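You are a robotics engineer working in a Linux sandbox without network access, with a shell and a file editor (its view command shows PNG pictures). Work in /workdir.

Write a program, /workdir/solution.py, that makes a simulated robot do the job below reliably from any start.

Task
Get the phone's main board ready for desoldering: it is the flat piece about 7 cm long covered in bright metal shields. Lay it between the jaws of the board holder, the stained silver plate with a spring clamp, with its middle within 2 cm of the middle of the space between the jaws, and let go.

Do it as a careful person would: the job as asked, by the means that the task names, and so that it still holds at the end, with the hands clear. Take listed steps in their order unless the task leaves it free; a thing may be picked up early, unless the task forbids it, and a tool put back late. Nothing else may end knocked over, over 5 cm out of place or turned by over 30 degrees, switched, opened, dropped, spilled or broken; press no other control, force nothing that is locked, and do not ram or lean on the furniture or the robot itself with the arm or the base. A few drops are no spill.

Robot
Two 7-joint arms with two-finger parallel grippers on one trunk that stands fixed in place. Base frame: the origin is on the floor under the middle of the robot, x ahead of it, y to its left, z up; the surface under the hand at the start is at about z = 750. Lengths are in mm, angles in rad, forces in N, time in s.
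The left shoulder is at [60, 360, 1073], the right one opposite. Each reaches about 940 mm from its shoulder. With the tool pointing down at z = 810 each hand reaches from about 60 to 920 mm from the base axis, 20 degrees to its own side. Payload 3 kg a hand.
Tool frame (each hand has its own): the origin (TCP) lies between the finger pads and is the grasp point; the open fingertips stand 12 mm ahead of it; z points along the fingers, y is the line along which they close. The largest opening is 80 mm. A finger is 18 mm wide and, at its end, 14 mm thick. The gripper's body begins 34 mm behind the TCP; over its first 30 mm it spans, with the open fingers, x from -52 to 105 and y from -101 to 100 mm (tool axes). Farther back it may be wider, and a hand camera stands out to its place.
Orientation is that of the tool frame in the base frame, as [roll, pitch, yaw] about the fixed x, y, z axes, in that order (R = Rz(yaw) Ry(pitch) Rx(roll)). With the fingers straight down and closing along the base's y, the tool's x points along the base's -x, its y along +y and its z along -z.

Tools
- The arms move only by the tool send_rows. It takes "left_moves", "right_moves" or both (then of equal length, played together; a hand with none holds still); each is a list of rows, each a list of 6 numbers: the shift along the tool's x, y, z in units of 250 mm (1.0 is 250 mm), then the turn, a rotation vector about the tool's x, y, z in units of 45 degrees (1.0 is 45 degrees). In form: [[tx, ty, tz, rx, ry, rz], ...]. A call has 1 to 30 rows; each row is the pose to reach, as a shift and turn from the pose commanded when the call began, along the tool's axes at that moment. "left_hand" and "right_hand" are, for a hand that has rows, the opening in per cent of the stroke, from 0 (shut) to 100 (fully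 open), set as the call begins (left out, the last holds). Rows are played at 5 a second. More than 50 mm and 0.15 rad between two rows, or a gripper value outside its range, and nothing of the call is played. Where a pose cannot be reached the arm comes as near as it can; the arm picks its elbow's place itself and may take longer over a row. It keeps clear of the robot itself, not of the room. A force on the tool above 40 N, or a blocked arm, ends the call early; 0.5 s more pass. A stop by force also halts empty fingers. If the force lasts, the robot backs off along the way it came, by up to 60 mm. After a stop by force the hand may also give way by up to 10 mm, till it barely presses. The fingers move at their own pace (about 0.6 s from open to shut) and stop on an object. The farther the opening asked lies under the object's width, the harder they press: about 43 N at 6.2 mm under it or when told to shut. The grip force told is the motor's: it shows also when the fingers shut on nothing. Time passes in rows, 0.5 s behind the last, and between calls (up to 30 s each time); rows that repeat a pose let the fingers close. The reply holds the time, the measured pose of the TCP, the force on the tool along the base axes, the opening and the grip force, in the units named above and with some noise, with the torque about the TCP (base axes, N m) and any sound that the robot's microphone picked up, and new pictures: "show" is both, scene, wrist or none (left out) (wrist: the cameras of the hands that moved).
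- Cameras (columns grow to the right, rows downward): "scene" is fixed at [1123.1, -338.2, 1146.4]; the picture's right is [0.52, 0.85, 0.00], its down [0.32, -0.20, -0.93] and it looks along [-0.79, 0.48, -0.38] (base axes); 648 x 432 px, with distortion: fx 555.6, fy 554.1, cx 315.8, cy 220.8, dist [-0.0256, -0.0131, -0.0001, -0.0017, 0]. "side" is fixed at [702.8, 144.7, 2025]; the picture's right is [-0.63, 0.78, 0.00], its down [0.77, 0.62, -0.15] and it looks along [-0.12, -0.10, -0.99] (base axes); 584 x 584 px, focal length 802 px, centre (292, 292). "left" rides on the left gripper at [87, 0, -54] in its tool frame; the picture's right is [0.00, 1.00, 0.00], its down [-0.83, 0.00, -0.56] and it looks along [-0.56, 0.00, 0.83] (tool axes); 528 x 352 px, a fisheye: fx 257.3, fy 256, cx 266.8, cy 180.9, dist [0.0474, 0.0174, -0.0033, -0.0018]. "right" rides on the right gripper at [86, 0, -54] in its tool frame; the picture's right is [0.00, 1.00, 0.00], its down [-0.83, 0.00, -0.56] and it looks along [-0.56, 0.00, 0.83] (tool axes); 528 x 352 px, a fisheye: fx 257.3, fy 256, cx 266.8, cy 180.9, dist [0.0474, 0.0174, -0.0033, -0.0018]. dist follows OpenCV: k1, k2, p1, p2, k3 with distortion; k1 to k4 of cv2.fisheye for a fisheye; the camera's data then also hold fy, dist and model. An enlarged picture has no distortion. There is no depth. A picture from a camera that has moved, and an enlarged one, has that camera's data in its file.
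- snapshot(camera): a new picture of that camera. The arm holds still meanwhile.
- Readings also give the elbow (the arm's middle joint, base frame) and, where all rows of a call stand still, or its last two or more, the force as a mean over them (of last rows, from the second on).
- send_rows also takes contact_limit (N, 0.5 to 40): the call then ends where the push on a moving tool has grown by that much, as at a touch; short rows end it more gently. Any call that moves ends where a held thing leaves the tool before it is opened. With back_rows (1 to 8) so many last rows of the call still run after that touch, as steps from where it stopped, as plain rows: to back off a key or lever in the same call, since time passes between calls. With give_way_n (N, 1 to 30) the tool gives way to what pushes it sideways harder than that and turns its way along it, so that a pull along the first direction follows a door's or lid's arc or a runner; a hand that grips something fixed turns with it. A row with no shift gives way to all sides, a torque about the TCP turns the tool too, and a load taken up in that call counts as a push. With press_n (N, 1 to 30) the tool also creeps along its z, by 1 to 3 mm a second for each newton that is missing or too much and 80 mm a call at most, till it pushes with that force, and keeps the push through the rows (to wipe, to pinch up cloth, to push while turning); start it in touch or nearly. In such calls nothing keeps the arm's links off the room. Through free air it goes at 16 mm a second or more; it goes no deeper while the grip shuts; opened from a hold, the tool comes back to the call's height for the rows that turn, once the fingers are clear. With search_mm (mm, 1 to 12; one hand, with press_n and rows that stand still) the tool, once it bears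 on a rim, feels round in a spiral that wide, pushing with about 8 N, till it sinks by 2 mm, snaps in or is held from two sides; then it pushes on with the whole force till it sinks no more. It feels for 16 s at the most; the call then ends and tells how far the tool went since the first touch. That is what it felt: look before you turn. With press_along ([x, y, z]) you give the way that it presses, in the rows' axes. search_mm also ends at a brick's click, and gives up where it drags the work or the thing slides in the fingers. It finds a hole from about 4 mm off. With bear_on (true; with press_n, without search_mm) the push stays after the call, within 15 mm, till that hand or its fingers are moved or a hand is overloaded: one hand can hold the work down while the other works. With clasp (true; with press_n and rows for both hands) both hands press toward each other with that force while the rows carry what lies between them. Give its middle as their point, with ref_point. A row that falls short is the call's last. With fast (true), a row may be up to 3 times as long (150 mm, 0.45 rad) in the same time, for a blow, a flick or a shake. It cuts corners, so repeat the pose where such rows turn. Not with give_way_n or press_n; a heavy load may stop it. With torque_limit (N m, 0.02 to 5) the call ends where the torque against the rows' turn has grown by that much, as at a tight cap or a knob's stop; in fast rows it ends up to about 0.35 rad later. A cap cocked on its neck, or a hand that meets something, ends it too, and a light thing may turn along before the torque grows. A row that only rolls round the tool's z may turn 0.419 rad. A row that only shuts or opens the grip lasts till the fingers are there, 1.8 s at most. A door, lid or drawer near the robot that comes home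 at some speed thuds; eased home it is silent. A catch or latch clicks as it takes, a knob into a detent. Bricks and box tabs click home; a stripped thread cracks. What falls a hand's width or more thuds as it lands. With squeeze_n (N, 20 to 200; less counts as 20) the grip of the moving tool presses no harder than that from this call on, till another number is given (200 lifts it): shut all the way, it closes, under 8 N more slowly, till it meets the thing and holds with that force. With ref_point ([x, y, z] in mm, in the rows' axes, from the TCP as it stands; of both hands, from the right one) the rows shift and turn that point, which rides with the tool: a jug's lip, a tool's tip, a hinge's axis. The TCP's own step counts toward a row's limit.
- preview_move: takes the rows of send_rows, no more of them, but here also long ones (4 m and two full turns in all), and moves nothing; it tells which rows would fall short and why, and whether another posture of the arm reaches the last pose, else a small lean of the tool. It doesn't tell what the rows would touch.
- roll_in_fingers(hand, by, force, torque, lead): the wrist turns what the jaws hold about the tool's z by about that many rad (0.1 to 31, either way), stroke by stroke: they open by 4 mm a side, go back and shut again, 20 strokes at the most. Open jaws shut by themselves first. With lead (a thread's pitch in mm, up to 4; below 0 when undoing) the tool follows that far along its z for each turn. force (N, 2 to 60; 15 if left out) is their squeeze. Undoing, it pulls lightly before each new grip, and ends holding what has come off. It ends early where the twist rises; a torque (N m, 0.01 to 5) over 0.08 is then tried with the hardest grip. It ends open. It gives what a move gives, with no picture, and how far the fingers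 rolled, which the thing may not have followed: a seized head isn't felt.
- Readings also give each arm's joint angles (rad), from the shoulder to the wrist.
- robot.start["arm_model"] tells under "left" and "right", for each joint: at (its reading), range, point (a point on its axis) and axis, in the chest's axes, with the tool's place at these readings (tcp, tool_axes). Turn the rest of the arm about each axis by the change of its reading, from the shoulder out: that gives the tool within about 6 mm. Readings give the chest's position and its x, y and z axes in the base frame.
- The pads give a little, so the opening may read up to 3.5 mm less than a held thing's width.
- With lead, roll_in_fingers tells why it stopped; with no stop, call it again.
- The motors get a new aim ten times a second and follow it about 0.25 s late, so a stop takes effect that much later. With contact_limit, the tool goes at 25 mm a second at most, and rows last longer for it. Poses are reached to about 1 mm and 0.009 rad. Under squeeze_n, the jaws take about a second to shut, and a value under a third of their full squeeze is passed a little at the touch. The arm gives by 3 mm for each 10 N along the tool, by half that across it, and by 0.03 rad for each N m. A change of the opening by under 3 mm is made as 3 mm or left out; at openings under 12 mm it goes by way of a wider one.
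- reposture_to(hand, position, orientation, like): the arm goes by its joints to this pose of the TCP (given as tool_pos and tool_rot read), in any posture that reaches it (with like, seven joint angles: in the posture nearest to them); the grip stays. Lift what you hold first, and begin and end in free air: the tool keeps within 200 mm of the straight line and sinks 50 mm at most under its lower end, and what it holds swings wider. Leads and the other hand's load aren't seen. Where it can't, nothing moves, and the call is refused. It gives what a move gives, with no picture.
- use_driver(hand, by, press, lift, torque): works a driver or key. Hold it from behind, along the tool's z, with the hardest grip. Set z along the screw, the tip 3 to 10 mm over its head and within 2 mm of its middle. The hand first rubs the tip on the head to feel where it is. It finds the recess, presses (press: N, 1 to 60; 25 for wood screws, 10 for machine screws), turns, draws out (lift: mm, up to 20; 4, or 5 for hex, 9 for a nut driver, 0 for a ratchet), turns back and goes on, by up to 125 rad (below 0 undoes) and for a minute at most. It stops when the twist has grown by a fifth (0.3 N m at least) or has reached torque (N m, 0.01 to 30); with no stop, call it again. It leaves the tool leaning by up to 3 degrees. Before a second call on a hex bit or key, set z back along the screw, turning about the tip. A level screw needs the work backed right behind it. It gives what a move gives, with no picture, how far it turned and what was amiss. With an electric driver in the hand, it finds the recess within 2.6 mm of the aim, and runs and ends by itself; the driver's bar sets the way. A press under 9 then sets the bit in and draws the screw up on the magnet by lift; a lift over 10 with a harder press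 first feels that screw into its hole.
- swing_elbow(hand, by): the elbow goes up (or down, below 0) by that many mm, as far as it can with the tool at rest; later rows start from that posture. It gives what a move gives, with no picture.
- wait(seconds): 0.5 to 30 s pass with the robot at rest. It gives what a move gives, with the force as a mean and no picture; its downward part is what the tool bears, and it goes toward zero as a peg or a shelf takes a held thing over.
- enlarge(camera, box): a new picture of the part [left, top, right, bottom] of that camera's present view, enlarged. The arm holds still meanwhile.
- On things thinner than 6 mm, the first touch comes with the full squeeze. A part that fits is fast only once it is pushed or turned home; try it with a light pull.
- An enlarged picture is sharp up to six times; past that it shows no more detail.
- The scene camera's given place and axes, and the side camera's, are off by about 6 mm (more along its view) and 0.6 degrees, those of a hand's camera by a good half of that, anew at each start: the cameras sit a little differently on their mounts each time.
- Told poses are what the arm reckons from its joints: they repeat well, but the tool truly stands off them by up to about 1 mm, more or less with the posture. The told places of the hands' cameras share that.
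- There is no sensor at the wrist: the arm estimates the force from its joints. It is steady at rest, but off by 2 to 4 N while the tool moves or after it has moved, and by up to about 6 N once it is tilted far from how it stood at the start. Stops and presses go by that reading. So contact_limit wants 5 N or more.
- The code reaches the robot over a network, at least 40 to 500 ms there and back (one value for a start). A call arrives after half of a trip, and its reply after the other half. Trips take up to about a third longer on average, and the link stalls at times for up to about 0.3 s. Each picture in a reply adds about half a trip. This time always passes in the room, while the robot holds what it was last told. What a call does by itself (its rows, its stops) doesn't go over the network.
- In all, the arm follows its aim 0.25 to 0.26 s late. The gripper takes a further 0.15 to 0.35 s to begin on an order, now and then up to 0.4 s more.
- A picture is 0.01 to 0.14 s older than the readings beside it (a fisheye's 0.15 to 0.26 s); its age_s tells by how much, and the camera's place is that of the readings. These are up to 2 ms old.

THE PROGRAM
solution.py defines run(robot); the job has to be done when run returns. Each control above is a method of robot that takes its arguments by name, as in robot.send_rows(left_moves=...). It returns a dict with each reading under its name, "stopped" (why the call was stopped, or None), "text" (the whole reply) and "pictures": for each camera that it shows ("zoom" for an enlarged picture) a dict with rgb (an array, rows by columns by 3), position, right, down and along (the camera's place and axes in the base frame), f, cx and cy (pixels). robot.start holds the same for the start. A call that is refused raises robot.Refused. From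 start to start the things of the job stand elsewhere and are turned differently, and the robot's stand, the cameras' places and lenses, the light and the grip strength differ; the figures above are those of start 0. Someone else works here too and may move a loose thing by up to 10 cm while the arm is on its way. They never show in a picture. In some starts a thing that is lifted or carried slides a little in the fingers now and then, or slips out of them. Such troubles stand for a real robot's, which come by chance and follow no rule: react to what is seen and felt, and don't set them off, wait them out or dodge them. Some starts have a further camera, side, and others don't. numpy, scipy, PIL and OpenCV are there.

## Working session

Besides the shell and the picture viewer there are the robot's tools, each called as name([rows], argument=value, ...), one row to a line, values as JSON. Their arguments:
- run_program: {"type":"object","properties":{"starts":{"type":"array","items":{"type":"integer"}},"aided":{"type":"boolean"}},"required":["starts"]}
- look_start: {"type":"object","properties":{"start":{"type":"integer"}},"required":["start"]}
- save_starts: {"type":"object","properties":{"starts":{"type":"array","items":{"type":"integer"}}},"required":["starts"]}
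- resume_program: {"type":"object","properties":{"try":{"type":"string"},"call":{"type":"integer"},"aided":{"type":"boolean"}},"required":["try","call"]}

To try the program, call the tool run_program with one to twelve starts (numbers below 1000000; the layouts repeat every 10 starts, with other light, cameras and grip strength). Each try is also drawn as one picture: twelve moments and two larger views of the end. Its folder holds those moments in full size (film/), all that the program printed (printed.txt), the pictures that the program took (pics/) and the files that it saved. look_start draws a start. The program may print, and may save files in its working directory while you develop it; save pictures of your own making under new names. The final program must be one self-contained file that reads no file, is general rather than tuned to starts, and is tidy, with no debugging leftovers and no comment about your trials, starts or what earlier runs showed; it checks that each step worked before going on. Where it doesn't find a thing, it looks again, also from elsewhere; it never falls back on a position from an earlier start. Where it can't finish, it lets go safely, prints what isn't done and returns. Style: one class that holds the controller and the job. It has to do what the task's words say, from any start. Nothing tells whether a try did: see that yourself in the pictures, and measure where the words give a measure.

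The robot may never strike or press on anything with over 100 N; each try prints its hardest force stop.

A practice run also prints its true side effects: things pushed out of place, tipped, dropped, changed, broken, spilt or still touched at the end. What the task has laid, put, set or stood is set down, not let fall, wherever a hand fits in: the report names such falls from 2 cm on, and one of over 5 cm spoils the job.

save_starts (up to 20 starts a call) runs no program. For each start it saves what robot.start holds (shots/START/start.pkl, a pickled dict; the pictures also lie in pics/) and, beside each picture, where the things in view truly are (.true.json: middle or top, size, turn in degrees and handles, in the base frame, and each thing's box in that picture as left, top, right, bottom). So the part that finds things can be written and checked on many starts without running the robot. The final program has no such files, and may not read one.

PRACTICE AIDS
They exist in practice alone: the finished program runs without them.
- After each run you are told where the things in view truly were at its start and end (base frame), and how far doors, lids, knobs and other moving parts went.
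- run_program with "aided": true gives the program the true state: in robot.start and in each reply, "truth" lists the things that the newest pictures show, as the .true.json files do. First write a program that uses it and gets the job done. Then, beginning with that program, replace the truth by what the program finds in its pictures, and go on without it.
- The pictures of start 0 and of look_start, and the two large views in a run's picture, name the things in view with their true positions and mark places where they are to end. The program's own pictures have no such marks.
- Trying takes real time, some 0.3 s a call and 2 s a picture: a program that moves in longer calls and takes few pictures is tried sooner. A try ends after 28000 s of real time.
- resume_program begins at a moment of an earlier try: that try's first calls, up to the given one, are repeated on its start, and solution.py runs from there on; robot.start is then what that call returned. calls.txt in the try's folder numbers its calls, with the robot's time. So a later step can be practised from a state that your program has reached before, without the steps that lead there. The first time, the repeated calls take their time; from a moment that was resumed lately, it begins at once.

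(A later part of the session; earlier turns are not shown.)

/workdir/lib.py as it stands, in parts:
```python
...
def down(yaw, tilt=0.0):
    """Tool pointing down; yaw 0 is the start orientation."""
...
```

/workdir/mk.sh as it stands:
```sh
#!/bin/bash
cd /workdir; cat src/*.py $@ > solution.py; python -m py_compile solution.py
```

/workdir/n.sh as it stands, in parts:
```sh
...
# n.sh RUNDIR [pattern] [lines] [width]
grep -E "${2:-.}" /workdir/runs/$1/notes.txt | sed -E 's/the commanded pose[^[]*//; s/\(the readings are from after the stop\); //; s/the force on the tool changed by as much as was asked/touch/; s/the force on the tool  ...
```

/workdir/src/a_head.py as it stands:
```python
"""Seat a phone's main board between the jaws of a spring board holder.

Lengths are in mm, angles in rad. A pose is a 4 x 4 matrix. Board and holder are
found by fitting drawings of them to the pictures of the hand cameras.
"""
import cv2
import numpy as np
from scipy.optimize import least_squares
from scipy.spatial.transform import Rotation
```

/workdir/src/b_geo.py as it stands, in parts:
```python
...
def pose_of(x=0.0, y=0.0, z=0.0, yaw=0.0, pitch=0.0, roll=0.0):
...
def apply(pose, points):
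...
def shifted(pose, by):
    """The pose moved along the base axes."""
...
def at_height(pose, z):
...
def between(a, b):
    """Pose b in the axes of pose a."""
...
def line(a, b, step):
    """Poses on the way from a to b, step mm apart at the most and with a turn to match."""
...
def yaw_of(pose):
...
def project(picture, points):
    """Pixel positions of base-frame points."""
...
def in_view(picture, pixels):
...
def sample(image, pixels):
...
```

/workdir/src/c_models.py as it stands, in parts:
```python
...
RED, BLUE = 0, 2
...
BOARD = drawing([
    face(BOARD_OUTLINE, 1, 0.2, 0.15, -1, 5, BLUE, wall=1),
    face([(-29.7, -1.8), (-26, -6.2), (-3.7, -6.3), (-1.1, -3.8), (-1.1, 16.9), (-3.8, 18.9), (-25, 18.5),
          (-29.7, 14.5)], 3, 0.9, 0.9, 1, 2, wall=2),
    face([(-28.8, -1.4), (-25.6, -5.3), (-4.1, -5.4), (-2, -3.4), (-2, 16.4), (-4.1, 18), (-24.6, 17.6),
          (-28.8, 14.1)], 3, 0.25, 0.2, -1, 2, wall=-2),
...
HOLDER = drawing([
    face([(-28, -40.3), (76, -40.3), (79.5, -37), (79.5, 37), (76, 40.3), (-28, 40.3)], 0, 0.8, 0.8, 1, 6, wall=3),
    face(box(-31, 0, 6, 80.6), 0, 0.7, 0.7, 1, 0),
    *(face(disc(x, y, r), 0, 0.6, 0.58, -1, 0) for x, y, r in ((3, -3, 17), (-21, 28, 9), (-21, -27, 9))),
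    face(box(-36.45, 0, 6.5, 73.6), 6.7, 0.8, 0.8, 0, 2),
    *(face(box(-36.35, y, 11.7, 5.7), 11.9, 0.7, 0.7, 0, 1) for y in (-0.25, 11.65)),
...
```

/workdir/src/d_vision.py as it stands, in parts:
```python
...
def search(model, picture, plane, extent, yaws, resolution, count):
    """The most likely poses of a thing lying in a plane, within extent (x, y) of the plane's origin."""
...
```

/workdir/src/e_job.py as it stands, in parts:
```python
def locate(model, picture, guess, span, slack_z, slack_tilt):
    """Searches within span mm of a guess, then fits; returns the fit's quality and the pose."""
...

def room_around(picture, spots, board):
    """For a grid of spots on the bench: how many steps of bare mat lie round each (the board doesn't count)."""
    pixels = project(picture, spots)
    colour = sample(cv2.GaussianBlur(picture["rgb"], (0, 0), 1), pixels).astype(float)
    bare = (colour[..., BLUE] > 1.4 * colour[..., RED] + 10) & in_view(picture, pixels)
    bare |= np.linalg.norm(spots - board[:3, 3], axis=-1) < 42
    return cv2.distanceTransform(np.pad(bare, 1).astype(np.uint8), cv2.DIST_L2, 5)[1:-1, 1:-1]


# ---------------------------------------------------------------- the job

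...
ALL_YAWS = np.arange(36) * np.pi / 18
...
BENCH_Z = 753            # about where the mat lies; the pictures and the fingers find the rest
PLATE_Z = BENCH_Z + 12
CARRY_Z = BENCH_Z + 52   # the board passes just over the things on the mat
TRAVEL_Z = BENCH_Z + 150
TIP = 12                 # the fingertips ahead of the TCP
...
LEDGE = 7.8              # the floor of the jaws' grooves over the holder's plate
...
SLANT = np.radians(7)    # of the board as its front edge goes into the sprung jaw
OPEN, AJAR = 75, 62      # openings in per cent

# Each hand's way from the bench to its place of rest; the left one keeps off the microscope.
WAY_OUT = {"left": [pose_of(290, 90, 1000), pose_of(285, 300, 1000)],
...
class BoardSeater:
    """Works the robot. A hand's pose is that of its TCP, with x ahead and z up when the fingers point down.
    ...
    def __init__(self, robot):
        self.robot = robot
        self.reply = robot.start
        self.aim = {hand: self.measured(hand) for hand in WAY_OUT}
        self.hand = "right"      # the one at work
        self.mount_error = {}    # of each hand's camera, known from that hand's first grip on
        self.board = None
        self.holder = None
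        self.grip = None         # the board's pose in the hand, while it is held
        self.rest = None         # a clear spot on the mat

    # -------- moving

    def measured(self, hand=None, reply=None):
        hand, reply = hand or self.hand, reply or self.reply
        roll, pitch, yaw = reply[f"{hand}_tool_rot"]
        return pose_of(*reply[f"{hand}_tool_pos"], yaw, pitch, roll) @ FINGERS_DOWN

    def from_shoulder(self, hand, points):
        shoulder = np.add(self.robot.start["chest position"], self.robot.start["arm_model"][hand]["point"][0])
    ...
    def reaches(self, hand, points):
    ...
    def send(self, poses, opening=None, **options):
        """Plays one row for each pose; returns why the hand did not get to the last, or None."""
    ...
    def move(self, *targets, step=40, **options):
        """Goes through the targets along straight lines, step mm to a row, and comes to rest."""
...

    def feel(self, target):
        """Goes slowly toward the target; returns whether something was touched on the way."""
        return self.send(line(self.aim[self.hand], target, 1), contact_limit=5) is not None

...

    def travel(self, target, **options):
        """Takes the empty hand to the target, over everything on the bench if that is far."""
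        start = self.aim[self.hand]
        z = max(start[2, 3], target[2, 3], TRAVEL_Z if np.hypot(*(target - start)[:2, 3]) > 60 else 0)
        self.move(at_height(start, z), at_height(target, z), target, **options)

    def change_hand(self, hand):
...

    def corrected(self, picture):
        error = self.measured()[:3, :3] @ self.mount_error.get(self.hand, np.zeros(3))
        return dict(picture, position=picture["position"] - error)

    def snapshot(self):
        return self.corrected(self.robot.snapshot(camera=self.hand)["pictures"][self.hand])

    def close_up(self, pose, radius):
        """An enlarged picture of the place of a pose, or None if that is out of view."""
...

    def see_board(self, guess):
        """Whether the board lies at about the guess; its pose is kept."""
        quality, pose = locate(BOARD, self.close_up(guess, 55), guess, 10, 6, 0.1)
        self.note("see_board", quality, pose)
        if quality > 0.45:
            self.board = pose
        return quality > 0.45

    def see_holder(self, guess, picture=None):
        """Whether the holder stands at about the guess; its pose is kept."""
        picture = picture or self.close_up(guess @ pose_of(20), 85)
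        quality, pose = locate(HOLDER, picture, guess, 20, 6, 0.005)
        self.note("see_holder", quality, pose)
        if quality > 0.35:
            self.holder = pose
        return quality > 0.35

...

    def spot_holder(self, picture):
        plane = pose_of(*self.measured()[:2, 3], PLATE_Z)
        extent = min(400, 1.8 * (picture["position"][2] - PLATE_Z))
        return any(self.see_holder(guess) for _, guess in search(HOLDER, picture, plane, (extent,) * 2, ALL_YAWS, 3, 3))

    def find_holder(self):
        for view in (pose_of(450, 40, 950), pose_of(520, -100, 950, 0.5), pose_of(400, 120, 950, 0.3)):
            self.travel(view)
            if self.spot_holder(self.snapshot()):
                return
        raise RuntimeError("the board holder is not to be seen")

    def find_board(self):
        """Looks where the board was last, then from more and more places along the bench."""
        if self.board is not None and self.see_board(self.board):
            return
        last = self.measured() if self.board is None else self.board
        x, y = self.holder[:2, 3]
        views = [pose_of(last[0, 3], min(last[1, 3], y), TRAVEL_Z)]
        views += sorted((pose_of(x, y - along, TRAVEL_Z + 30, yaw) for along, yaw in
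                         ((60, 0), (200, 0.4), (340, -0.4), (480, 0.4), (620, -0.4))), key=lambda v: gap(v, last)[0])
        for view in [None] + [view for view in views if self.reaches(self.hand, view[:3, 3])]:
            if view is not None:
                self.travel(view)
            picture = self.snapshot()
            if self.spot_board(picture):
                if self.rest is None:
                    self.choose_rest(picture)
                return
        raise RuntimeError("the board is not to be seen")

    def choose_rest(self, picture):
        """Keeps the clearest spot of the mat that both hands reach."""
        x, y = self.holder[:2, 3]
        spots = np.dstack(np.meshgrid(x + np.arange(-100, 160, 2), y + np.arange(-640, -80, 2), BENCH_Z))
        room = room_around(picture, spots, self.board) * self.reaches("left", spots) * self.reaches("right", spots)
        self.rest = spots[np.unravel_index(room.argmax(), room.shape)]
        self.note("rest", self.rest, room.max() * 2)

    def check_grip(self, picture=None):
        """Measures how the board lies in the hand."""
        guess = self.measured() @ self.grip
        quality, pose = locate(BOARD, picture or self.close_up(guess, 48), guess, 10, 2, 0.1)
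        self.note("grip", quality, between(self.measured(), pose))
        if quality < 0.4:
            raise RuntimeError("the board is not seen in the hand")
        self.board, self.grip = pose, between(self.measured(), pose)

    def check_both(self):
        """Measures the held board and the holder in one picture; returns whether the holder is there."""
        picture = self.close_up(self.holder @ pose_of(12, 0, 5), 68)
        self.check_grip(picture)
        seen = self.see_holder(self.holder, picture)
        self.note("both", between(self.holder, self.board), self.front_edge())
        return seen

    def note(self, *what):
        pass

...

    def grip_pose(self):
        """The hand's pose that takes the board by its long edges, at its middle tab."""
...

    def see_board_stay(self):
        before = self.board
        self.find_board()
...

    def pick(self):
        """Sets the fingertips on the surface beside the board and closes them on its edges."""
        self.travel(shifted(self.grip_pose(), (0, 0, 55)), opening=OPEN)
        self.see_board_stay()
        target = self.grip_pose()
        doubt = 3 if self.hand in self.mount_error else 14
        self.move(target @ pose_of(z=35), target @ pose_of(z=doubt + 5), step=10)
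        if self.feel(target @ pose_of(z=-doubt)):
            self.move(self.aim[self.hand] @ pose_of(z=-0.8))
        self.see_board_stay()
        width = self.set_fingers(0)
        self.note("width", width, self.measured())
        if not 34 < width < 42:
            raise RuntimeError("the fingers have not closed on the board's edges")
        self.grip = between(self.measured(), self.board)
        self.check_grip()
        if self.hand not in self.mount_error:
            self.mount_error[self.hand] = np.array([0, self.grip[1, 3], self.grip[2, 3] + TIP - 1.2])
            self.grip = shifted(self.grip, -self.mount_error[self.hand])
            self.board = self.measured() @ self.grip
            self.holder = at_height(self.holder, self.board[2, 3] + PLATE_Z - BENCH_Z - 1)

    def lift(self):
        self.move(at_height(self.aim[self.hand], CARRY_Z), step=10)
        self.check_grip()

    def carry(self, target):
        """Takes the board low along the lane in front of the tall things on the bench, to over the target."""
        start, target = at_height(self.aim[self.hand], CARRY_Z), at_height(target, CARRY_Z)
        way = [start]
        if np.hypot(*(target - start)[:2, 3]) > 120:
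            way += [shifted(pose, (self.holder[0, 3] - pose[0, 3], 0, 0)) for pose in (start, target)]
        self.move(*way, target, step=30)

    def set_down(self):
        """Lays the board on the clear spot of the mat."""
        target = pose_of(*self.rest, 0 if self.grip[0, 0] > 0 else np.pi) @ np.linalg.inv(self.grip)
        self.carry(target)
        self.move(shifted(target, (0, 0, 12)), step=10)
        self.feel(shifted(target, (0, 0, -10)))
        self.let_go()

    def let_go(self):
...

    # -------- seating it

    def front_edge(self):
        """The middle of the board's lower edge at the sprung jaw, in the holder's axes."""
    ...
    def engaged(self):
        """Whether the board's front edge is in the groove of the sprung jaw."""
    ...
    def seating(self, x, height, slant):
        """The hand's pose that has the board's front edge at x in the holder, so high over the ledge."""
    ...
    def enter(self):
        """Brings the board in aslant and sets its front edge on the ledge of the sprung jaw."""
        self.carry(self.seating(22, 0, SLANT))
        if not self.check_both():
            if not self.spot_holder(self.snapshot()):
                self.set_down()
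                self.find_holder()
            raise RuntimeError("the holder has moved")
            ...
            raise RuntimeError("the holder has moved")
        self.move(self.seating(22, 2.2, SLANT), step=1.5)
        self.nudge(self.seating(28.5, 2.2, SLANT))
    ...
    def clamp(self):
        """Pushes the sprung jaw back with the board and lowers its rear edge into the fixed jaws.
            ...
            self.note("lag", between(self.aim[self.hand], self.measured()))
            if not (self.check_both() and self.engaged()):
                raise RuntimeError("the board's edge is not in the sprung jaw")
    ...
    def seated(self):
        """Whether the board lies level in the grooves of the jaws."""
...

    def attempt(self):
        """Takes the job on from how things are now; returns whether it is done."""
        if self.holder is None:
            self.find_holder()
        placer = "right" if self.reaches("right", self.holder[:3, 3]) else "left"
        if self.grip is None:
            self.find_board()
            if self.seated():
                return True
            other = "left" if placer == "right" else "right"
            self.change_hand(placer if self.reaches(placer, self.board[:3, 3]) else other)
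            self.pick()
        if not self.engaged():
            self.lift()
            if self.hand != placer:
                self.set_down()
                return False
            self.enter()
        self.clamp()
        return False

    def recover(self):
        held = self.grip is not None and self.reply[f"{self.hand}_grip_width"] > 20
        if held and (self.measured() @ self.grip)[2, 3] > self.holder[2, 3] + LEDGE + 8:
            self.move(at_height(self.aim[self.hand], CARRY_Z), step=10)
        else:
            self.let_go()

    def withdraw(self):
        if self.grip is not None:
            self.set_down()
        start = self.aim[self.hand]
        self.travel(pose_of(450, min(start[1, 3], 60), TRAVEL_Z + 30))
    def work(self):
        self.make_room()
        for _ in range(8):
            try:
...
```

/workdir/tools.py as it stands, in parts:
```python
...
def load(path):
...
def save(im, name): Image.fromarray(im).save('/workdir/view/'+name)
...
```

View /workdir/view/a.png

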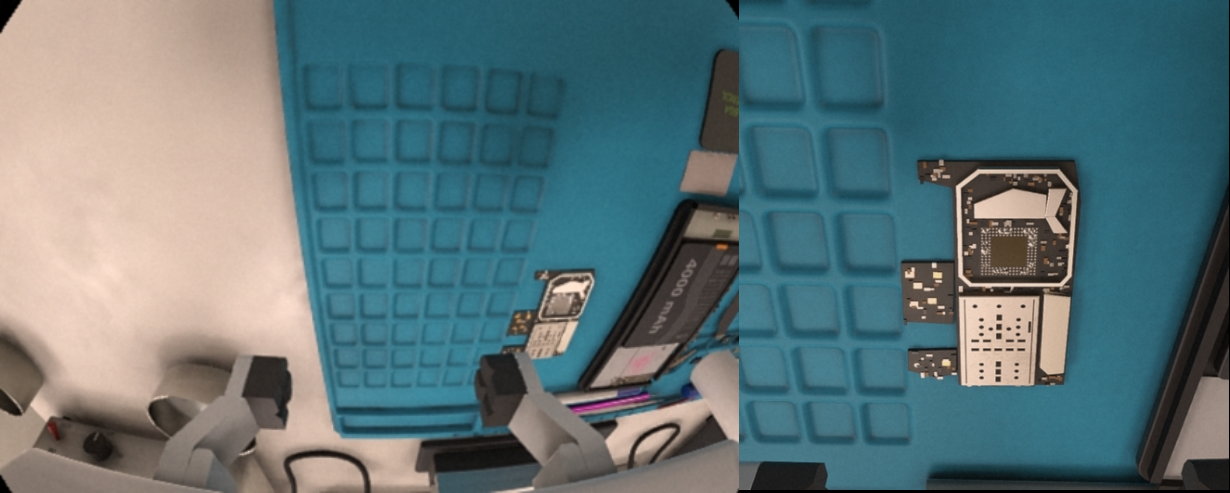

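```bash
cd /workdir; grep -h -A1 "STOP" runs/012_start1[0-7]/notes.txt runs/011*/notes.txt | grep STOP | sed -E 's/the commanded pose[^[]*//; s/\(the readings are from after the stop\); //; s/the force on the tool changed by as much as was asked/touch/; s/the force on the tool passed its limit at//; s/stopped in //; s/ \((left|right) hand\)//' | cut -c1-170 | head -40; cat x1.py | head -40; cat runs/013_start7/x.txt | cut -c1-200
```

```text
22.8 r STOP row 23: touch; [616.1 -193.3 765.6 y-0.0 p0.0 r-0.0] [-0.8, -0.3, 3.7] 60.10 None 
25.6 r STOP row 1:  40 N [616.5 -193.4 765.5 y0.1 p0.1 r-0.0] [0.4, -0.4, 0.1] 38.30 None 
34.8 r STOP row 12: touch; [607.7 -148.4 765.8 y-0.5 p0.3 r-0.7] [0.6, -1.1, 0.3] 38.30 None 
60.5 l STOP row 27: touch; [603.3 -149.2 765.3 y0.5 p0.0 r-0.0] [0.5, 0.3, 0.1] 60.10 None 
22.0 r STOP row 24: touch; [596.2 -279.9 765.4 y0.0 p0.0 r-0.0] [-2.6, 1.0, 3.0] 60.00 None 
24.9 r STOP row 1:  40 N [595.7 -279.6 765.4 y-0.1 p-0.1 r-0.0] [-0.6, 1.7, 0.4] 41.60 None 
57.8 r STOP row 13: touch; [542.1 -247.5 765.8 y-0.5 p0.0 r0.5] [0.3, 0.9, -0.4] 41.60 None 
22.6 r STOP row 23: touch; [613.1 -194.9 765.1 y-0.0 p0.0 r0.0] [1.8, 0.4, 2.6] 60.00 None 
29.7 r STOP row 7: the held thing left the tool; [612.2 -195.2 805.0 y-0.0 p0.0 r0.0] [0.7, 0.4, 3.1] 0.00 None 
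44.4 r STOP row 12: touch; [612.3 -193.0 765.2 y4.0 p-0.0 r0.0] [0.3, 0.2, 3.1] 59.80 None 
59.0 r STOP row 13: touch; [569.5 -153.7 765.5 y0.2 p-0.3 r0.5] [-0.1, -0.1, 3.6] 38.20 None 
85.2 l STOP row 26: touch; [564.0 -154.2 765.0 y0.0 p0.0 r-0.0] [0.6, -0.5, 2.4] 60.00 None 
91.3 l STOP row 2:  40 N [563.8 -153.8 766.2 y-0.1 p0.0 r0.1] [1.8, -0.7, 2.2] 24.80 None 
105.5 l STOP row 1:  40 N [564.7 -159.1 765.1 y0.4 p0.3 r0.2] [1.2, -1.2, 1.2] 43.40 None 
118.1 l STOP row 12: touch; [566.0 -160.3 765.2 y1.8 p-0.3 r-0.2] [0.5, -0.2, 2.7] 60.40 None 
124.3 l STOP row 2:  40 N [566.2 -157.7 765.8 y2.0 p-0.3 r0.1] [0.8, -1.9, 1.5] 24.80 None 
138.8 l STOP row 1:  40 N [568.2 -164.4 766.0 y2.2 p0.1 r0.1] [2.8, 1.5, 3.1] 38.90 None 
155.8 l STOP row 12: touch; [570.0 -147.1 767.7 y-0.2 p0.2 r-0.3] [0.1, -0.4, 1.6] 39.30 None 
20.7 r STOP row 26: touch; [586.1 -214.8 764.9 y0.1 p0.1 r-0.0] [-0.6, -0.4, 0.7] 60.00 None 
23.2 r STOP row 1:  40 N [585.9 -214.9 764.9 y0.1 p0.1 r0.1] [-2.3, 2.5, 2.0] 38.40 None 
51.5 r STOP row 13: touch; [569.0 -197.3 766.7 y-0.9 p0.0 r-1.5] [-1.9, 1.3, 0.1] 38.40 None 
21.4 r STOP row 18: touch; [588.2 -259.4 765.2 y0.4 p0.1 r0.1] [0.5, 0.7, 1.6] 60.10 None 
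39.5 r STOP row 18: touch; [609.2 -168.1 765.2 y21.3 p0.0 r-0.1] [0.0, -1.3, 0.5] 60.10 None 
42.7 r STOP row 1:  40 N [609.0 -167.7 765.2 y21.3 p0.1 r-0.0] [0.6, -0.3, 1.1] 38.30 None 
32.7 r STOP row 15: touch; [588.1 -164.0 769.4 y1.7 p0.1 r-0.0] [-1.1, -1.0, -0.4] 60.00 None 
51.6 r STOP row 14: touch; [588.6 -164.9 769.3 y1.7 p0.2 r-0.1] [-0.9, -0.8, -0.6] 60.00 None 
70.3 r STOP row 10: touch; [588.0 -163.6 772.7 y1.3 p-0.3 r0.2] [-3.1, -1.5, -0.1] 60.40 None 
89.2 r STOP row 11: touch; [586.8 -171.3 772.9 y-5.2 p0.0 r0.0] [-1.5, -0.6, 0.8] 59.60 None 
108.5 r STOP row 14: touch; [586.1 -179.5 769.2 y-6.9 p0.0 r-0.0] [-1.1, -0.7, 0.2] 59.80 None 
127.8 r STOP row 14: touch; [586.0 -180.1 769.0 y-7.8 p0.0 r0.1] [0.5, -2.1, 0.8] 60.40 None 
146.1 r STOP row 11: touch; [587.0 -179.3 772.8 y-8.2 p0.2 r0.0] [-1.8, -1.6, 1.5] 60.20 None 
20.7 r STOP row 24:  40 N [607.9 -257.5 765.5 y0.0 p0.0 r-0.0] [0.6, 1.5, 0.9] 60.00 None 
23.5 r STOP row 1:  40 N [608.0 -258.0 765.7 y0.1 p0.2 r0.1] [0.5, 0.3, 0.9] 56.30 None 
37.5 r STOP row 24: touch; [607.6 -255.3 765.3 y-0.4 p-0.1 r0.0] [-1.4, 0.9, -0.3] 60.30 None 
44.3 r STOP row 7: the held thing left the tool; [606.8 -255.2 805.1 y-0.4 p-0.1 r0.0] [0.4, 1.8, -0.7] 28.10 None 
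61.1 r STOP row 12: touch; [605.5 -251.8 765.4 y0.8 p0.0 r-0.0] [2.1, -0.7, 0.0] 59.70 None 
67.7 r STOP row 7: the held thing left the tool; [605.5 -252.6 804.2 y0.8 p0.0 r-0.0] [-0.1, 0.0, -3.8] 28.10 None 
21.8 r STOP row 18: touch; [621.4 -270.0 765.3 y0.0 p0.0 r-0.0] [-1.3, -0.9, 0.1] 60.20 None 
21.6 r STOP row 25: touch; [591.8 -277.2 765.6 y-0.0 p-0.1 r-0.0] [0.1, 1.5, 0.2] 60.00 None 
24.1 r STOP row 29: touch; [616.1 -267.8 765.2 y0.0 p0.0 r-0.0] [1.8, 1.3, 1.5] 60.00 None 


def run(robot):
    s = BoardSeater(robot)
    s.make_room(); s.find_board()
    s.note = lambda *a: None
    def tb():
        for x in s.reply['truth']:
            if x['name'] == 'phone main board': return f"t{x['tilt']} {x['foot_top_z']}"
    out = open('x.txt', 'w')
    home = None
    for dz, yoff, op, sq in TRIALS:
        try:
            s.travel(shifted(s.grip_pose(), (0, 0, 45)), opening=op)
            s.find_board(); s.travel(shifted(s.grip_pose(), (0, 0, 45)), opening=op); s.find_board()
            t = s.grip_pose() @ pose_of(0, yoff if s.grip_pose()[:2,0] @ s.board[:2,0] > 0 else -yoff)
            s.move(at_height(t, 770), step=10)
            r = s.send(line(s.aim[s.hand], at_height(t, 760), 1), contact_limit=5)
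            z0 = s.measured()[2, 3]
            s.move(shifted(s.aim[s.hand], (0, 0, -1)))
            z1 = s.measured()[2, 3]; zs = []
            s.move(at_height(s.aim[s.hand], z1 + dz))
            for _ in range(5):
                zs.append(round(s.measured()[2, 3] - z1, 1))
                e = z1 + dz - s.measured()[2, 3]
                if abs(e) < 0.16: break
                s.move(shifted(s.aim[s.hand], (0, 0, e)))
            s.see_board(s.board)
            r2 = s.send([s.aim[s.hand]] * 9, 0, squeeze_n=sq)
            w = s.reply['right_grip_width']
            msg = f"dz {dz} y {yoff} sq {sq}: {'40N' if '40 N' in r else ''} z0 {z0:.1f} z1 {z1:.1f} {zs} -> {s.measured()[2,3]-z1:.1f} w {w} F {s.reply['right_grasp_force']} {'STOP' if r2 else ''} {tb()}"
            s.grip = between(s.measured(), s.board)
            p = s.aim[s.hand]
            try:
                s.move(shifted(p, (0, 0, 15)), step=5); s.check_grip(); msg += ' ' + _fmt(s.grip)
                s.move(shifted(p, (0, 0, 40)), shifted(p, (-40, -40, 40)), shifted(p, (0, 0, 40)), step=30)
                s.check_grip(); msg += f" {_fmt(s.grip)} w {s.reply['right_grip_width']}"
                s.move(shifted(p, (0, 0, 5)), step=10); s.feel(shifted(p, (0, 0, -3)))
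            except RuntimeError as e:
                msg += ' LOST ' + str(e)[:50]
dz 0.2 y 0 sq 200:  z0 765.4 z1 765.3 [np.float64(0.1)] -> 0.1 w 38.3 F 29.9  t1 [753.0, 757.0] [-2.0 -1.6 -5.7 y0.4 p0.3 r-1.4] [-2.4 -1.6 -5.9 y0.4 p0.3 r-1.4] w 38.3
dz 0.5 y 0 sq 200:  z0 765.3 z1 765.3 [np.float64(0.1), np.float64(1.0), np.float64(-0.2), np.float64(1.1), np.float64(1.1)] -> 0.1 w 38.3 F 30.3  t1 [754.0, 757.0] [-2.1 -1.6 -5.5 y1.1 p0.6 r-0.8] [-
dz 0.8 y 0 sq 200:  z0 765.0 z1 765.0 [np.float64(1.3), np.float64(0.3), np.float64(1.4), np.float64(0.2), np.float64(1.5)] -> 0.4 w 38.3 F 30.1  t0 [753.0, 757.0] [-1.9 -1.4 -5.9 y0.3 p0.2 r-0.8] [-1
dz 1.2 y 6 sq 200:  z0 765.3 z1 765.2 [np.float64(1.1)] -> 1.4 w 25.3 F 29.9  t2 [753.0, 757.0] [-1.7 -7.9 -7.3 y0.2 p-0.0 r2.1] [-1.9 -7.8 -7.0 y0.1 p0.0 r2.1] w 25.3
dz 1.5 y 6 sq 200:  z0 765.2 z1 765.2 [np.float64(0.8), np.float64(2.0), np.float64(2.0), np.float64(0.9), np.float64(2.1)] -> 1.8 w 24.9 F 30.4  t13 [751.0, 763.0] [-3.0 -7.4 -5.8 y0.4 p-0.2 r12.2] [
dz 1.9 y 6 sq 200:  z0 765.2 z1 765.1 [np.float64(2.0)] -> 1.8 w 24.8 F 30.1  t0 [753.0, 756.0] [-2.1 -7.7 -7.8 y-0.5 p0.1 r-0.4] [-1.5 -8.5 -7.8 y-0.5 p0.3 r-0.2] w 24.8
dz 0.2 y 0 sq 20:  z0 765.4 z1 765.3 [np.float64(0.1)] -> 0.0 w 38.5 F 18.0  t1 [753.0, 757.0] [-1.9 -1.5 -5.8 y0.4 p0.5 r-0.8] [-2.4 -1.4 -5.7 y0.4 p0.5 r-0.9] w 38.5
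dz 0.5 y 0 sq 20:  z0 765.2 z1 765.1 [np.float64(0.1), np.float64(1.1), np.float64(0.0), np.float64(0.0), np.float64(1.3)] -> 0.3 w 38.5 F 17.7  t1 [753.0, 757.0] [-2.2 -1.4 -5.8 y0.6 p0.4 r-1.5] [-2.
dz 0.8 y 0 sq 20:  z0 765.1 z1 765.0 [np.float64(1.0), np.float64(1.0), np.float64(0.2), np.float64(1.2), np.float64(1.1)] -> 0.2 w 38.5 F 17.7  t2 [753.0, 757.0] [-1.8 -1.7 -5.8 y0.4 p-0.0 r-2.0] [-2
dz 1.2 y 6 sq 20:  z0 765.1 z1 765.0 [np.float64(1.2)] -> 1.6 w 25.0 F 17.3  t0 [753.0, 756.0] [-2.0 -7.6 -7.6 y-0.1 p0.0 r0.2] [-2.2 -7.7 -7.4 y-0.1 p-0.0 r0.1] w 25.0
dz 1.5 y 6 sq 20:  z0 765.1 z1 765.0 [np.float64(1.1), np.float64(2.3), np.float64(1.1), np.float64(1.1), np.float64(2.0)] -> 1.7 w 25.0 F 17.3  t2 [752.0, 757.0] [-2.1 -7.8 -7.9 y-0.2 p-0.3 r1.5] [-2
dz 1.9 y 6 sq 20:  z0 765.4 z1 765.3 [np.float64(1.9)] -> 1.9 w 25.0 F 17.6  t0 [753.0, 756.0] [-1.9 -7.9 -7.9 y-0.5 p0.3 r-0.5] [-2.4 -7.8 -7.9 y-0.5 p0.4 r-0.5] w 25.0
```

```bash
cd /workdir; cat > top.py <<'E'
from vt import *
def top(pic, gx, gy, z=757, sc=2):
    ys=np.arange(gy+90,gy-600,-1/sc); xs=np.arange(gx+210,gx-120,-1/sc)
    Y,X=np.meshgrid(ys,xs)
    im=sample(pic['rgb'],project(pic,np.dstack([X,Y,np.full_like(X,z)]))).copy()
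    for dx in range(-100,201,50):
        r=int((210-dx)*sc); cv2.line(im,(0,r),(im.shape[1],r),(255,255,0) if dx else (255,0,0),1); cv2.putText(im,str(dx),(2,r-2),0,.45,(255,255,0))
    for dy in range(0,-601,-100):
        c=int((90-dy)*sc); cv2.line(im,(c,0),(c,12),(255,255,0),1); cv2.putText(im,str(dy),(c+2,22),0,.45,(255,255,0))
    return im
if __name__=='__main__':
    save(top(load('shots/0/pics/000_side.png'),543,265,sc=1.8),'a.png')
E
python top.py
```

```text
(no output)
```

View /workdir/view/a.png

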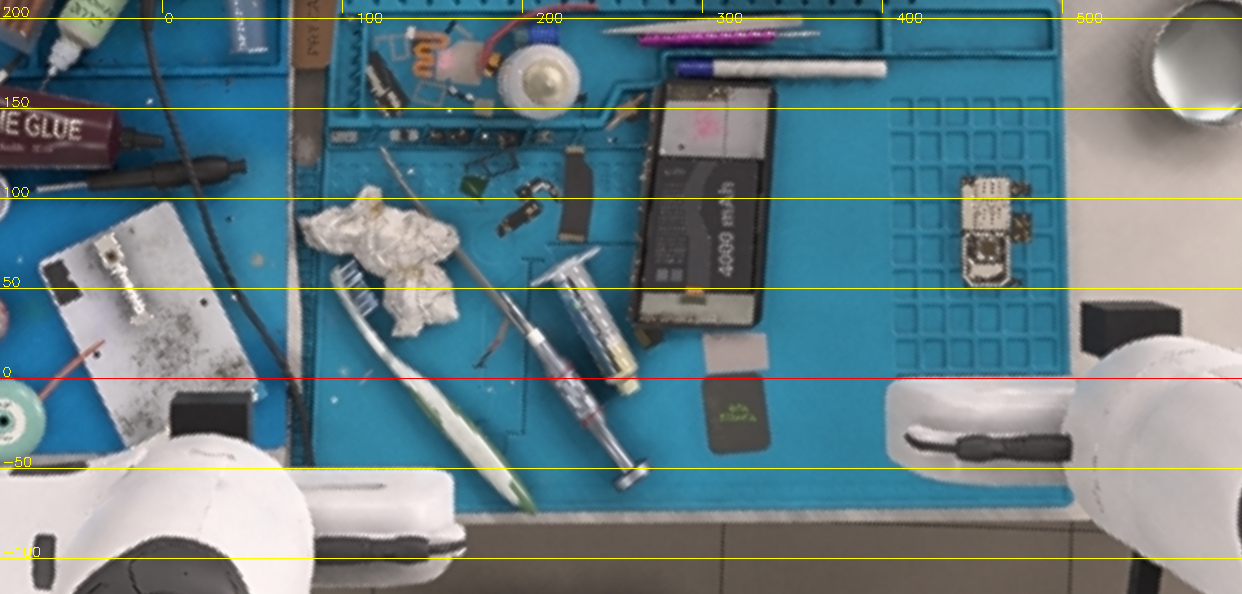

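```bash
cd /workdir; cp src/e_job.py e_job_v1.py; python - <<'E'
s = open('src/e_job.py').read()
def rep(a, b, new):
    """replace from marker a up to (not including) marker b"""
    global s
    i = s.index(a); j = s.index(b, i) if b else len(s)
    s = s[:i] + new + s[j:]

rep('def room_around', '# ---------------------------------------------------------------- the job', '''def bare_mat(picture, spots):
    """Which of a grid of spots on the bench show the blue mat."""
    pixels = project(picture, spots)
    colour = sample(cv2.GaussianBlur(picture["rgb"], (0, 0), 1), pixels).astype(float)
    return (colour[..., BLUE] > 1.4 * colour[..., RED] + 10) & in_view(picture, pixels)


''')
rep('OPEN, AJAR', '# Each hand', '''FINGER = 14              # thickness
STROKE = 80

# Ways to take the board, best first: the place between the fingers in the board's axes, the board's
# width there, and the room left beside each edge. The holder can be reached with the first two only.
GRIPS = [(pose_of(2.5), 39, 10), (pose_of(2.5), 39, 5), (pose_of(0, 6, yaw=np.pi / 2), 62, 7),
         (pose_of(17), 39, 5), (pose_of(-16, 6), 27, 6)]

''')
rep('        self.mount_error = {}', '    # -------- moving', '''        self.sight_error = {}    # how much too high each hand's camera sees things, known from its first grip on
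        self.board = None
        self.holder = None
        self.picture = None      # the last one that showed the board
        self.grip = None         # the board's pose in the hand, while it is held
        self.taken = None        # the hand's pose when it took the board
        self.tries = np.zeros(len(GRIPS))  # of each grip since the board was last lifted
        self.rest = None         # a clear spot on the mat

''')
rep('    def feel(', '    def travel(', '''    def lower(self, target, doubt):
        """Goes down toward the target, and doubt mm beyond; returns whether something was touched."""
        for height, step, limit in ((doubt + 4, 4, 8), (-doubt, 1, 5)):
            if self.send(line(self.aim[self.hand], shifted(target, (0, 0, height)), step), contact_limit=limit):
                return True
        return False

    def width(self):
        return self.reply[f"{self.hand}_grip_width"]

    def set_fingers(self, width):
        """Returns whether the fingers have moved without a stop."""
        return not self.send([self.aim[self.hand]] * 7, min(100, 100 * width / STROKE))

''')
rep('    def corrected(', '    def snapshot(', '''    def corrected(self, picture):
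        return dict(picture, position=picture["position"] - (0, 0, self.sight_error.get(self.hand, 0)))

''')
rep('    def see_board(', '    def see_holder(', '''    def see_board(self, guess):
        """Whether the board lies at about the guess; its pose is kept."""
        picture = self.close_up(guess, 60)
        quality, pose = locate(BOARD, picture, guess, 10, 6, 0.1)
        self.note("see_board", quality, pose)
        if quality > 0.45:
            self.board, self.picture = pose, picture
        return quality > 0.45

''')
rep('        room = room_around', '        self.rest = spots', '''        free = bare_mat(picture, spots) | (np.linalg.norm(spots - self.board[:3, 3], axis=-1) < 42)
        room = cv2.distanceTransform(np.pad(free, 1).astype(np.uint8), cv2.DIST_L2, 5)[1:-1, 1:-1]
        room *= self.reaches("left", spots) & self.reaches("right", spots)
''')
rep('    def check_grip(', '    def check_both(', '''    def check_grip(self, picture=None):
        """Measures how the board lies in the hand."""
        guess = self.measured() @ self.grip
        quality, pose = locate(BOARD, picture or self.close_up(guess, 48), guess, 10, 2, 0.1)
        self.note("grip", quality, between(self.measured(), pose))
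        if quality < 0.4 or self.width() < 20:
            raise RuntimeError("the board is not seen in the hand")
        self.board, self.grip = pose, between(self.measured(), pose)

''')
rep('    def grip_pose(', '    def see_board_stay(', '''    def outward(self, pose):
        """The upright pose of the hand at a pose, half a turn round if it would else face its shoulder."""
        facing = pose[:2, 0] @ self.from_shoulder(self.hand, pose[:3, 3]) > 0
        return pose_of(*pose[:3, 3], yaw_of(pose) + (0 if facing else np.pi))

    def grip_pose(self, place, width):
        """The hand's pose that has the fingertips level with the lower of the edges that they are to hold."""
        middle = self.board @ place
        return shifted(self.outward(middle), (0, 0, TIP - abs(middle[2, 1]) * width / 2))

    def choose_grip(self):
        """The best grip that has bare mat under the fingers and has not failed."""
        costs = []
        for rank, (place, width, room) in enumerate(GRIPS):
            across = width / 2 + np.linspace(3, room + FINGER + 2, 12)
            spots = np.dstack(np.meshgrid(np.linspace(-11, 11, 12), np.r_[-across, across], -TIP))
            blocked = 1 - bare_mat(self.picture, apply(self.grip_pose(place, width), spots)).mean()
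            costs.append(min(blocked, 0.2) + 0.03 * rank + 0.3 * self.tries[rank])
        self.note("costs", np.array(costs) * 100)
        self.tries[np.argmin(costs)] += 1
        return GRIPS[np.argmin(costs)]

''')
rep('    def pick(', '    def carry(', '''    def pick(self):
        """Sets the fingertips beside the board, as low as they go, and closes them on its edges."""
        self.travel(shifted(self.grip_pose(*GRIPS[0][:2]), (0, 0, 55)))
        self.see_board_stay()
        place, width, room = self.choose_grip()
        target = self.grip_pose(place, width)
        self.move(shifted(target, (0, 0, 35)), opening=100 * (width + 2 * room) / STROKE, step=10)
        if self.lower(target, 2.5 if self.hand in self.sight_error else 14):
            self.send([shifted(self.aim[self.hand], (0, 0, -1))] * 2)
            self.move(at_height(self.aim[self.hand], self.measured()[2, 3] + 0.2))
        self.see_board_stay()
        error = self.board[2, 3] - (self.measured()[2, 3] - TIP)
        self.taken, self.grip = self.measured(), between(self.measured(), self.board)
        if not self.set_fingers(0):
            self.set_fingers(0)
        self.note("width", self.width(), self.measured())
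        if not 20 < self.width() < width + 3:
            raise RuntimeError("the fingers have not closed on the board's edges")
        self.check_grip()
        if self.hand not in self.sight_error:
            self.sight_error[self.hand] = error
            self.board, self.grip = shifted(self.board, (0, 0, -error)), shifted(self.grip, (0, 0, -error))
            self.holder = at_height(self.holder, PLATE_Z)

    def lift(self):
        self.move(at_height(self.aim[self.hand], CARRY_Z), step=10)
        self.check_grip()
        self.tries[:] = 0

    def well_held(self):
        """Whether the board lies in the hand so that it can be put into the holder."""
        x, _, z = self.grip[:3, 3]
        return abs(self.grip[0, 0]) > 0.95 and abs(self.grip[2, 1]) < 0.12 and abs(x) < 10 and z < 5 - TIP

''')
rep('    def set_down(', '    # -------- seating it', '''    def set_down(self, target=None):
        """Lays what is held on the clear spot of the mat, or where the hand has the target pose."""
        if target is None:
            target = self.outward(pose_of(*self.rest + (0, 0, TIP), -yaw_of(self.grip)))
        self.carry(target)
        self.lower(target, 6)
        self.let_go()

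    def let_go(self):
        if self.grip is not None:
            self.board, self.grip = self.measured() @ self.grip, None
        self.set_fingers(self.width() + 12)
        self.move(shifted(self.aim[self.hand], (0, 0, 30)), step=10)

''')
s = s.replace('''            if self.hand != placer:
                self.set_down()''', '''            if self.hand != placer or not self.well_held():
                self.set_down()''')
rep('    def recover(', '    def withdraw(', '''    def recover(self):
        """Leaves the hand empty and clear after a step that has not worked."""
        if self.grip is not None:
            self.set_fingers(0)
            low = self.measured()[2, 3] - TIP < PLATE_Z + LEDGE + 10
            if self.width() > 5 and not low:
                self.set_down(self.taken)
                return
        self.let_go()

''')
s = s.replace("for _ in range(8):", "for _ in range(30):")
open('src/e_job.py', 'w').write(s)
E
sed -n '/def set_down/,/def seating/p' src/e_job.py | head -5; grep -n "self.feel\|AJAR\|OPEN\b\|mount_error" src/e_job.py
```

```text
    def set_down(self, target=None):
        """Lays what is held on the clear spot of the mat, or where the hand has the target pose."""
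        if target is None:
            target = self.outward(pose_of(*self.rest + (0, 0, TIP), -yaw_of(self.grip)))
        self.carry(target)
```

```bash
cd /workdir; python - <<'E'
s = open('src/e_job.py').read()
def rep(a, b, new):
    global s
    i = s.index(a); j = s.index(b, i) if b else len(s)
    s = s[:i] + new + s[j:]
def sub(a, b):
    global s
    assert s.count(a) >= 1, a
    s = s.replace(a, b)
rep('    def lower(', '    def width(', '''    def lower(self, target, doubt):
        """Goes down toward the target, and doubt mm beyond; returns whether something was touched."""
        for height, step, limit in ((doubt + 4, 4, 8), (-doubt, 1, 5)):
            start, end = self.aim[self.hand], shifted(target, (0, 0, height))
            if end[2, 3] < start[2, 3] and self.send(line(start, end, step), contact_limit=limit):
                return True
        return False

''')
sub('''        self.rest = None         # a clear spot on the mat
''', '''        self.rest = None         # a clear spot on the mat
        self.lane = None         # where the holder was found; the way there runs along y, in front of all tall things
''')
rep('    def spot_holder(', '    def find_holder(', '''    def spot_holder(self, picture):
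        plane = pose_of(*self.measured()[:2, 3], PLATE_Z)
        extent = min(400, 1.8 * (picture["position"][2] - PLATE_Z))
        found = any(self.see_holder(guess) for _, guess in search(HOLDER, picture, plane, (extent,) * 2, ALL_YAWS, 3, 3))
        if found and self.lane is None:
            self.lane = self.holder[:2, 3]
        return found

''')
sub('x, y = self.holder[:2, 3]', 'x, y = self.lane')
sub('(self.holder[0, 3] - pose[0, 3], 0, 0)', '(self.lane[0] - pose[0, 3], 0, 0)')
rep('    def set_down(', '    def let_go(', '''    def set_down(self):
        """Lays the board on the clear spot of the mat."""
        target = self.outward(pose_of(*self.rest + (0, 0, TIP), -yaw_of(self.grip)))
        self.carry(target)
        self.lower(target, 4)
        self.let_go()

''')
rep('''        if not self.check_both():
            if not self.spot_holder''', '        self.move(self.seating(22, 2.2', '''        self.check_both()
        self.move(self.seating(22, 16, SLANT), self.seating(22, 7, SLANT), step=4)
        self.check_both()
''')
rep('    def check_both(', '    def note(', '''    def check_both(self):
        """Measures the held board and the holder in one picture."""
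        picture = self.close_up(self.holder @ pose_of(12, 0, 5), 68)
        self.check_grip(picture)
        if not self.see_holder(self.holder, picture):
            self.holder = None
            raise RuntimeError("the holder is not where it was")
        self.note("both", between(self.holder, self.board), self.front_edge())

''')
sub('''            if not (self.check_both() and self.engaged()):''', '''            self.check_both()
            if not self.engaged():''')
rep('    def recover(', None, '''    def recover(self):
        """Leaves the hand empty after a step that has not worked; what it still holds is set down."""
        if self.grip is not None and self.set_fingers(0) and self.width() > 5:
            if self.measured()[2, 3] > CARRY_Z - 5:
                self.carry(self.taken)
            self.lower(at_height(self.aim[self.hand], BENCH_Z + TIP), 4)
        self.let_go()

    def withdraw(self):
        self.travel(pose_of(450, min(self.aim[self.hand][1, 3], 60), TRAVEL_Z + 30))

    def works(self, step):
        """Runs a step; returns whether it came to its end."""
        try:
            step()
        except (RuntimeError, self.robot.Refused) as trouble:
            print(f"{step.__name__}: {trouble}")
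            return False
        return True

    def work(self):
        self.works(self.make_room)
        self.hand = "right"
        for _ in range(ATTEMPTS):
            if not self.works(self.attempt) and not self.works(self.recover):
                self.works(self.let_go)
            if self.done:
                break
        self.works(self.withdraw)
        print("The board is clamped between the jaws of the holder." if self.done else
              "Not done: the board is not clamped between the jaws of the holder.")


def run(robot):
    BoardSeater(robot).work()
''')
rep('    def attempt(', '    def recover(', '''    def attempt(self):
        """Takes the board one stage on from where it lies: to the other hand's reach, or into the jaws."""
        if self.holder is None:
            self.find_holder()
        self.find_board()
        self.done = self.seated()
        if self.done:
            return
        placer, other = ("right", "left") if self.reaches("right", self.holder[:3, 3]) else ("left", "right")
        self.change_hand(placer if self.reaches(placer, self.board[:3, 3]) else other)
        self.pick()
        if not self.engaged():
            self.lift()
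            if self.hand != placer or not self.well_held():
                self.set_down()
                return
            self.enter()
        self.clamp()

''')
sub('''                self.spot_holder(self.snapshot())
        self.hand = "right"
''', '''                self.spot_holder(self.snapshot())
''')
sub('''        self.picture = None ''', '''        self.done = False
        self.picture = None ''')
sub('STROKE = 80\n', 'STROKE = 80\nATTEMPTS = 30\n')
open('src/e_job.py', 'w').write(s)
E
cat > x3.py <<'E'


import random
ATTEMPTS = 60
N_DROPS = 7
def _truth(reply):
    for x in reply.get('truth') or []:
        if x['name'] == 'phone main board':
            return x
_snap = BoardSeater.snapshot
def _enter(self):
    self.n = getattr(self, 'n', 0) + 1
    if self.n == 1: self.rng = random.Random(int(self.robot.start['pictures']['right']['rgb'].sum()))
    if self.n > N_DROPS: return _enter0(self)
    r = self.rng
    dy = r.uniform(*RANGE)
    target = at_height(self.seating(22, 0, SLANT), CARRY_Z)
    target = shifted(target, (r.uniform(-8, 8), dy, 0))
    self.carry(shifted(target, (0, -70, 0)))
    self.send(line(self.aim[self.hand], shifted(target, (0, 20, 0)), 30), opening=60)
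    self.send([self.aim[self.hand]] * 2, opening=0)
    self.note('DROP', self.n, dy)
    raise RuntimeError('dropped')
_enter0 = BoardSeater.enter
BoardSeater.enter = _enter
RANGE = (-300, -20)
_close = BoardSeater.close_up
def _works(self, step):
    try: step()
    except (RuntimeError, self.robot.Refused) as e:
        self.note('FAIL', step.__name__, str(e)[:60]); return False
    return True
BoardSeater.works = _works
_fb = BoardSeater.find_board
def _find(self):
    try: _fb(self)
    except RuntimeError:
        self.lost = getattr(self, 'lost', 0) + 1
        if self.lost > 1: raise SystemExit
        raise
BoardSeater.find_board = _find
E
./mk.sh dev.py x3.py; grep -n "truth" dev.py | head -3
```

```text
13:    t = self.reply.get('truth')
```

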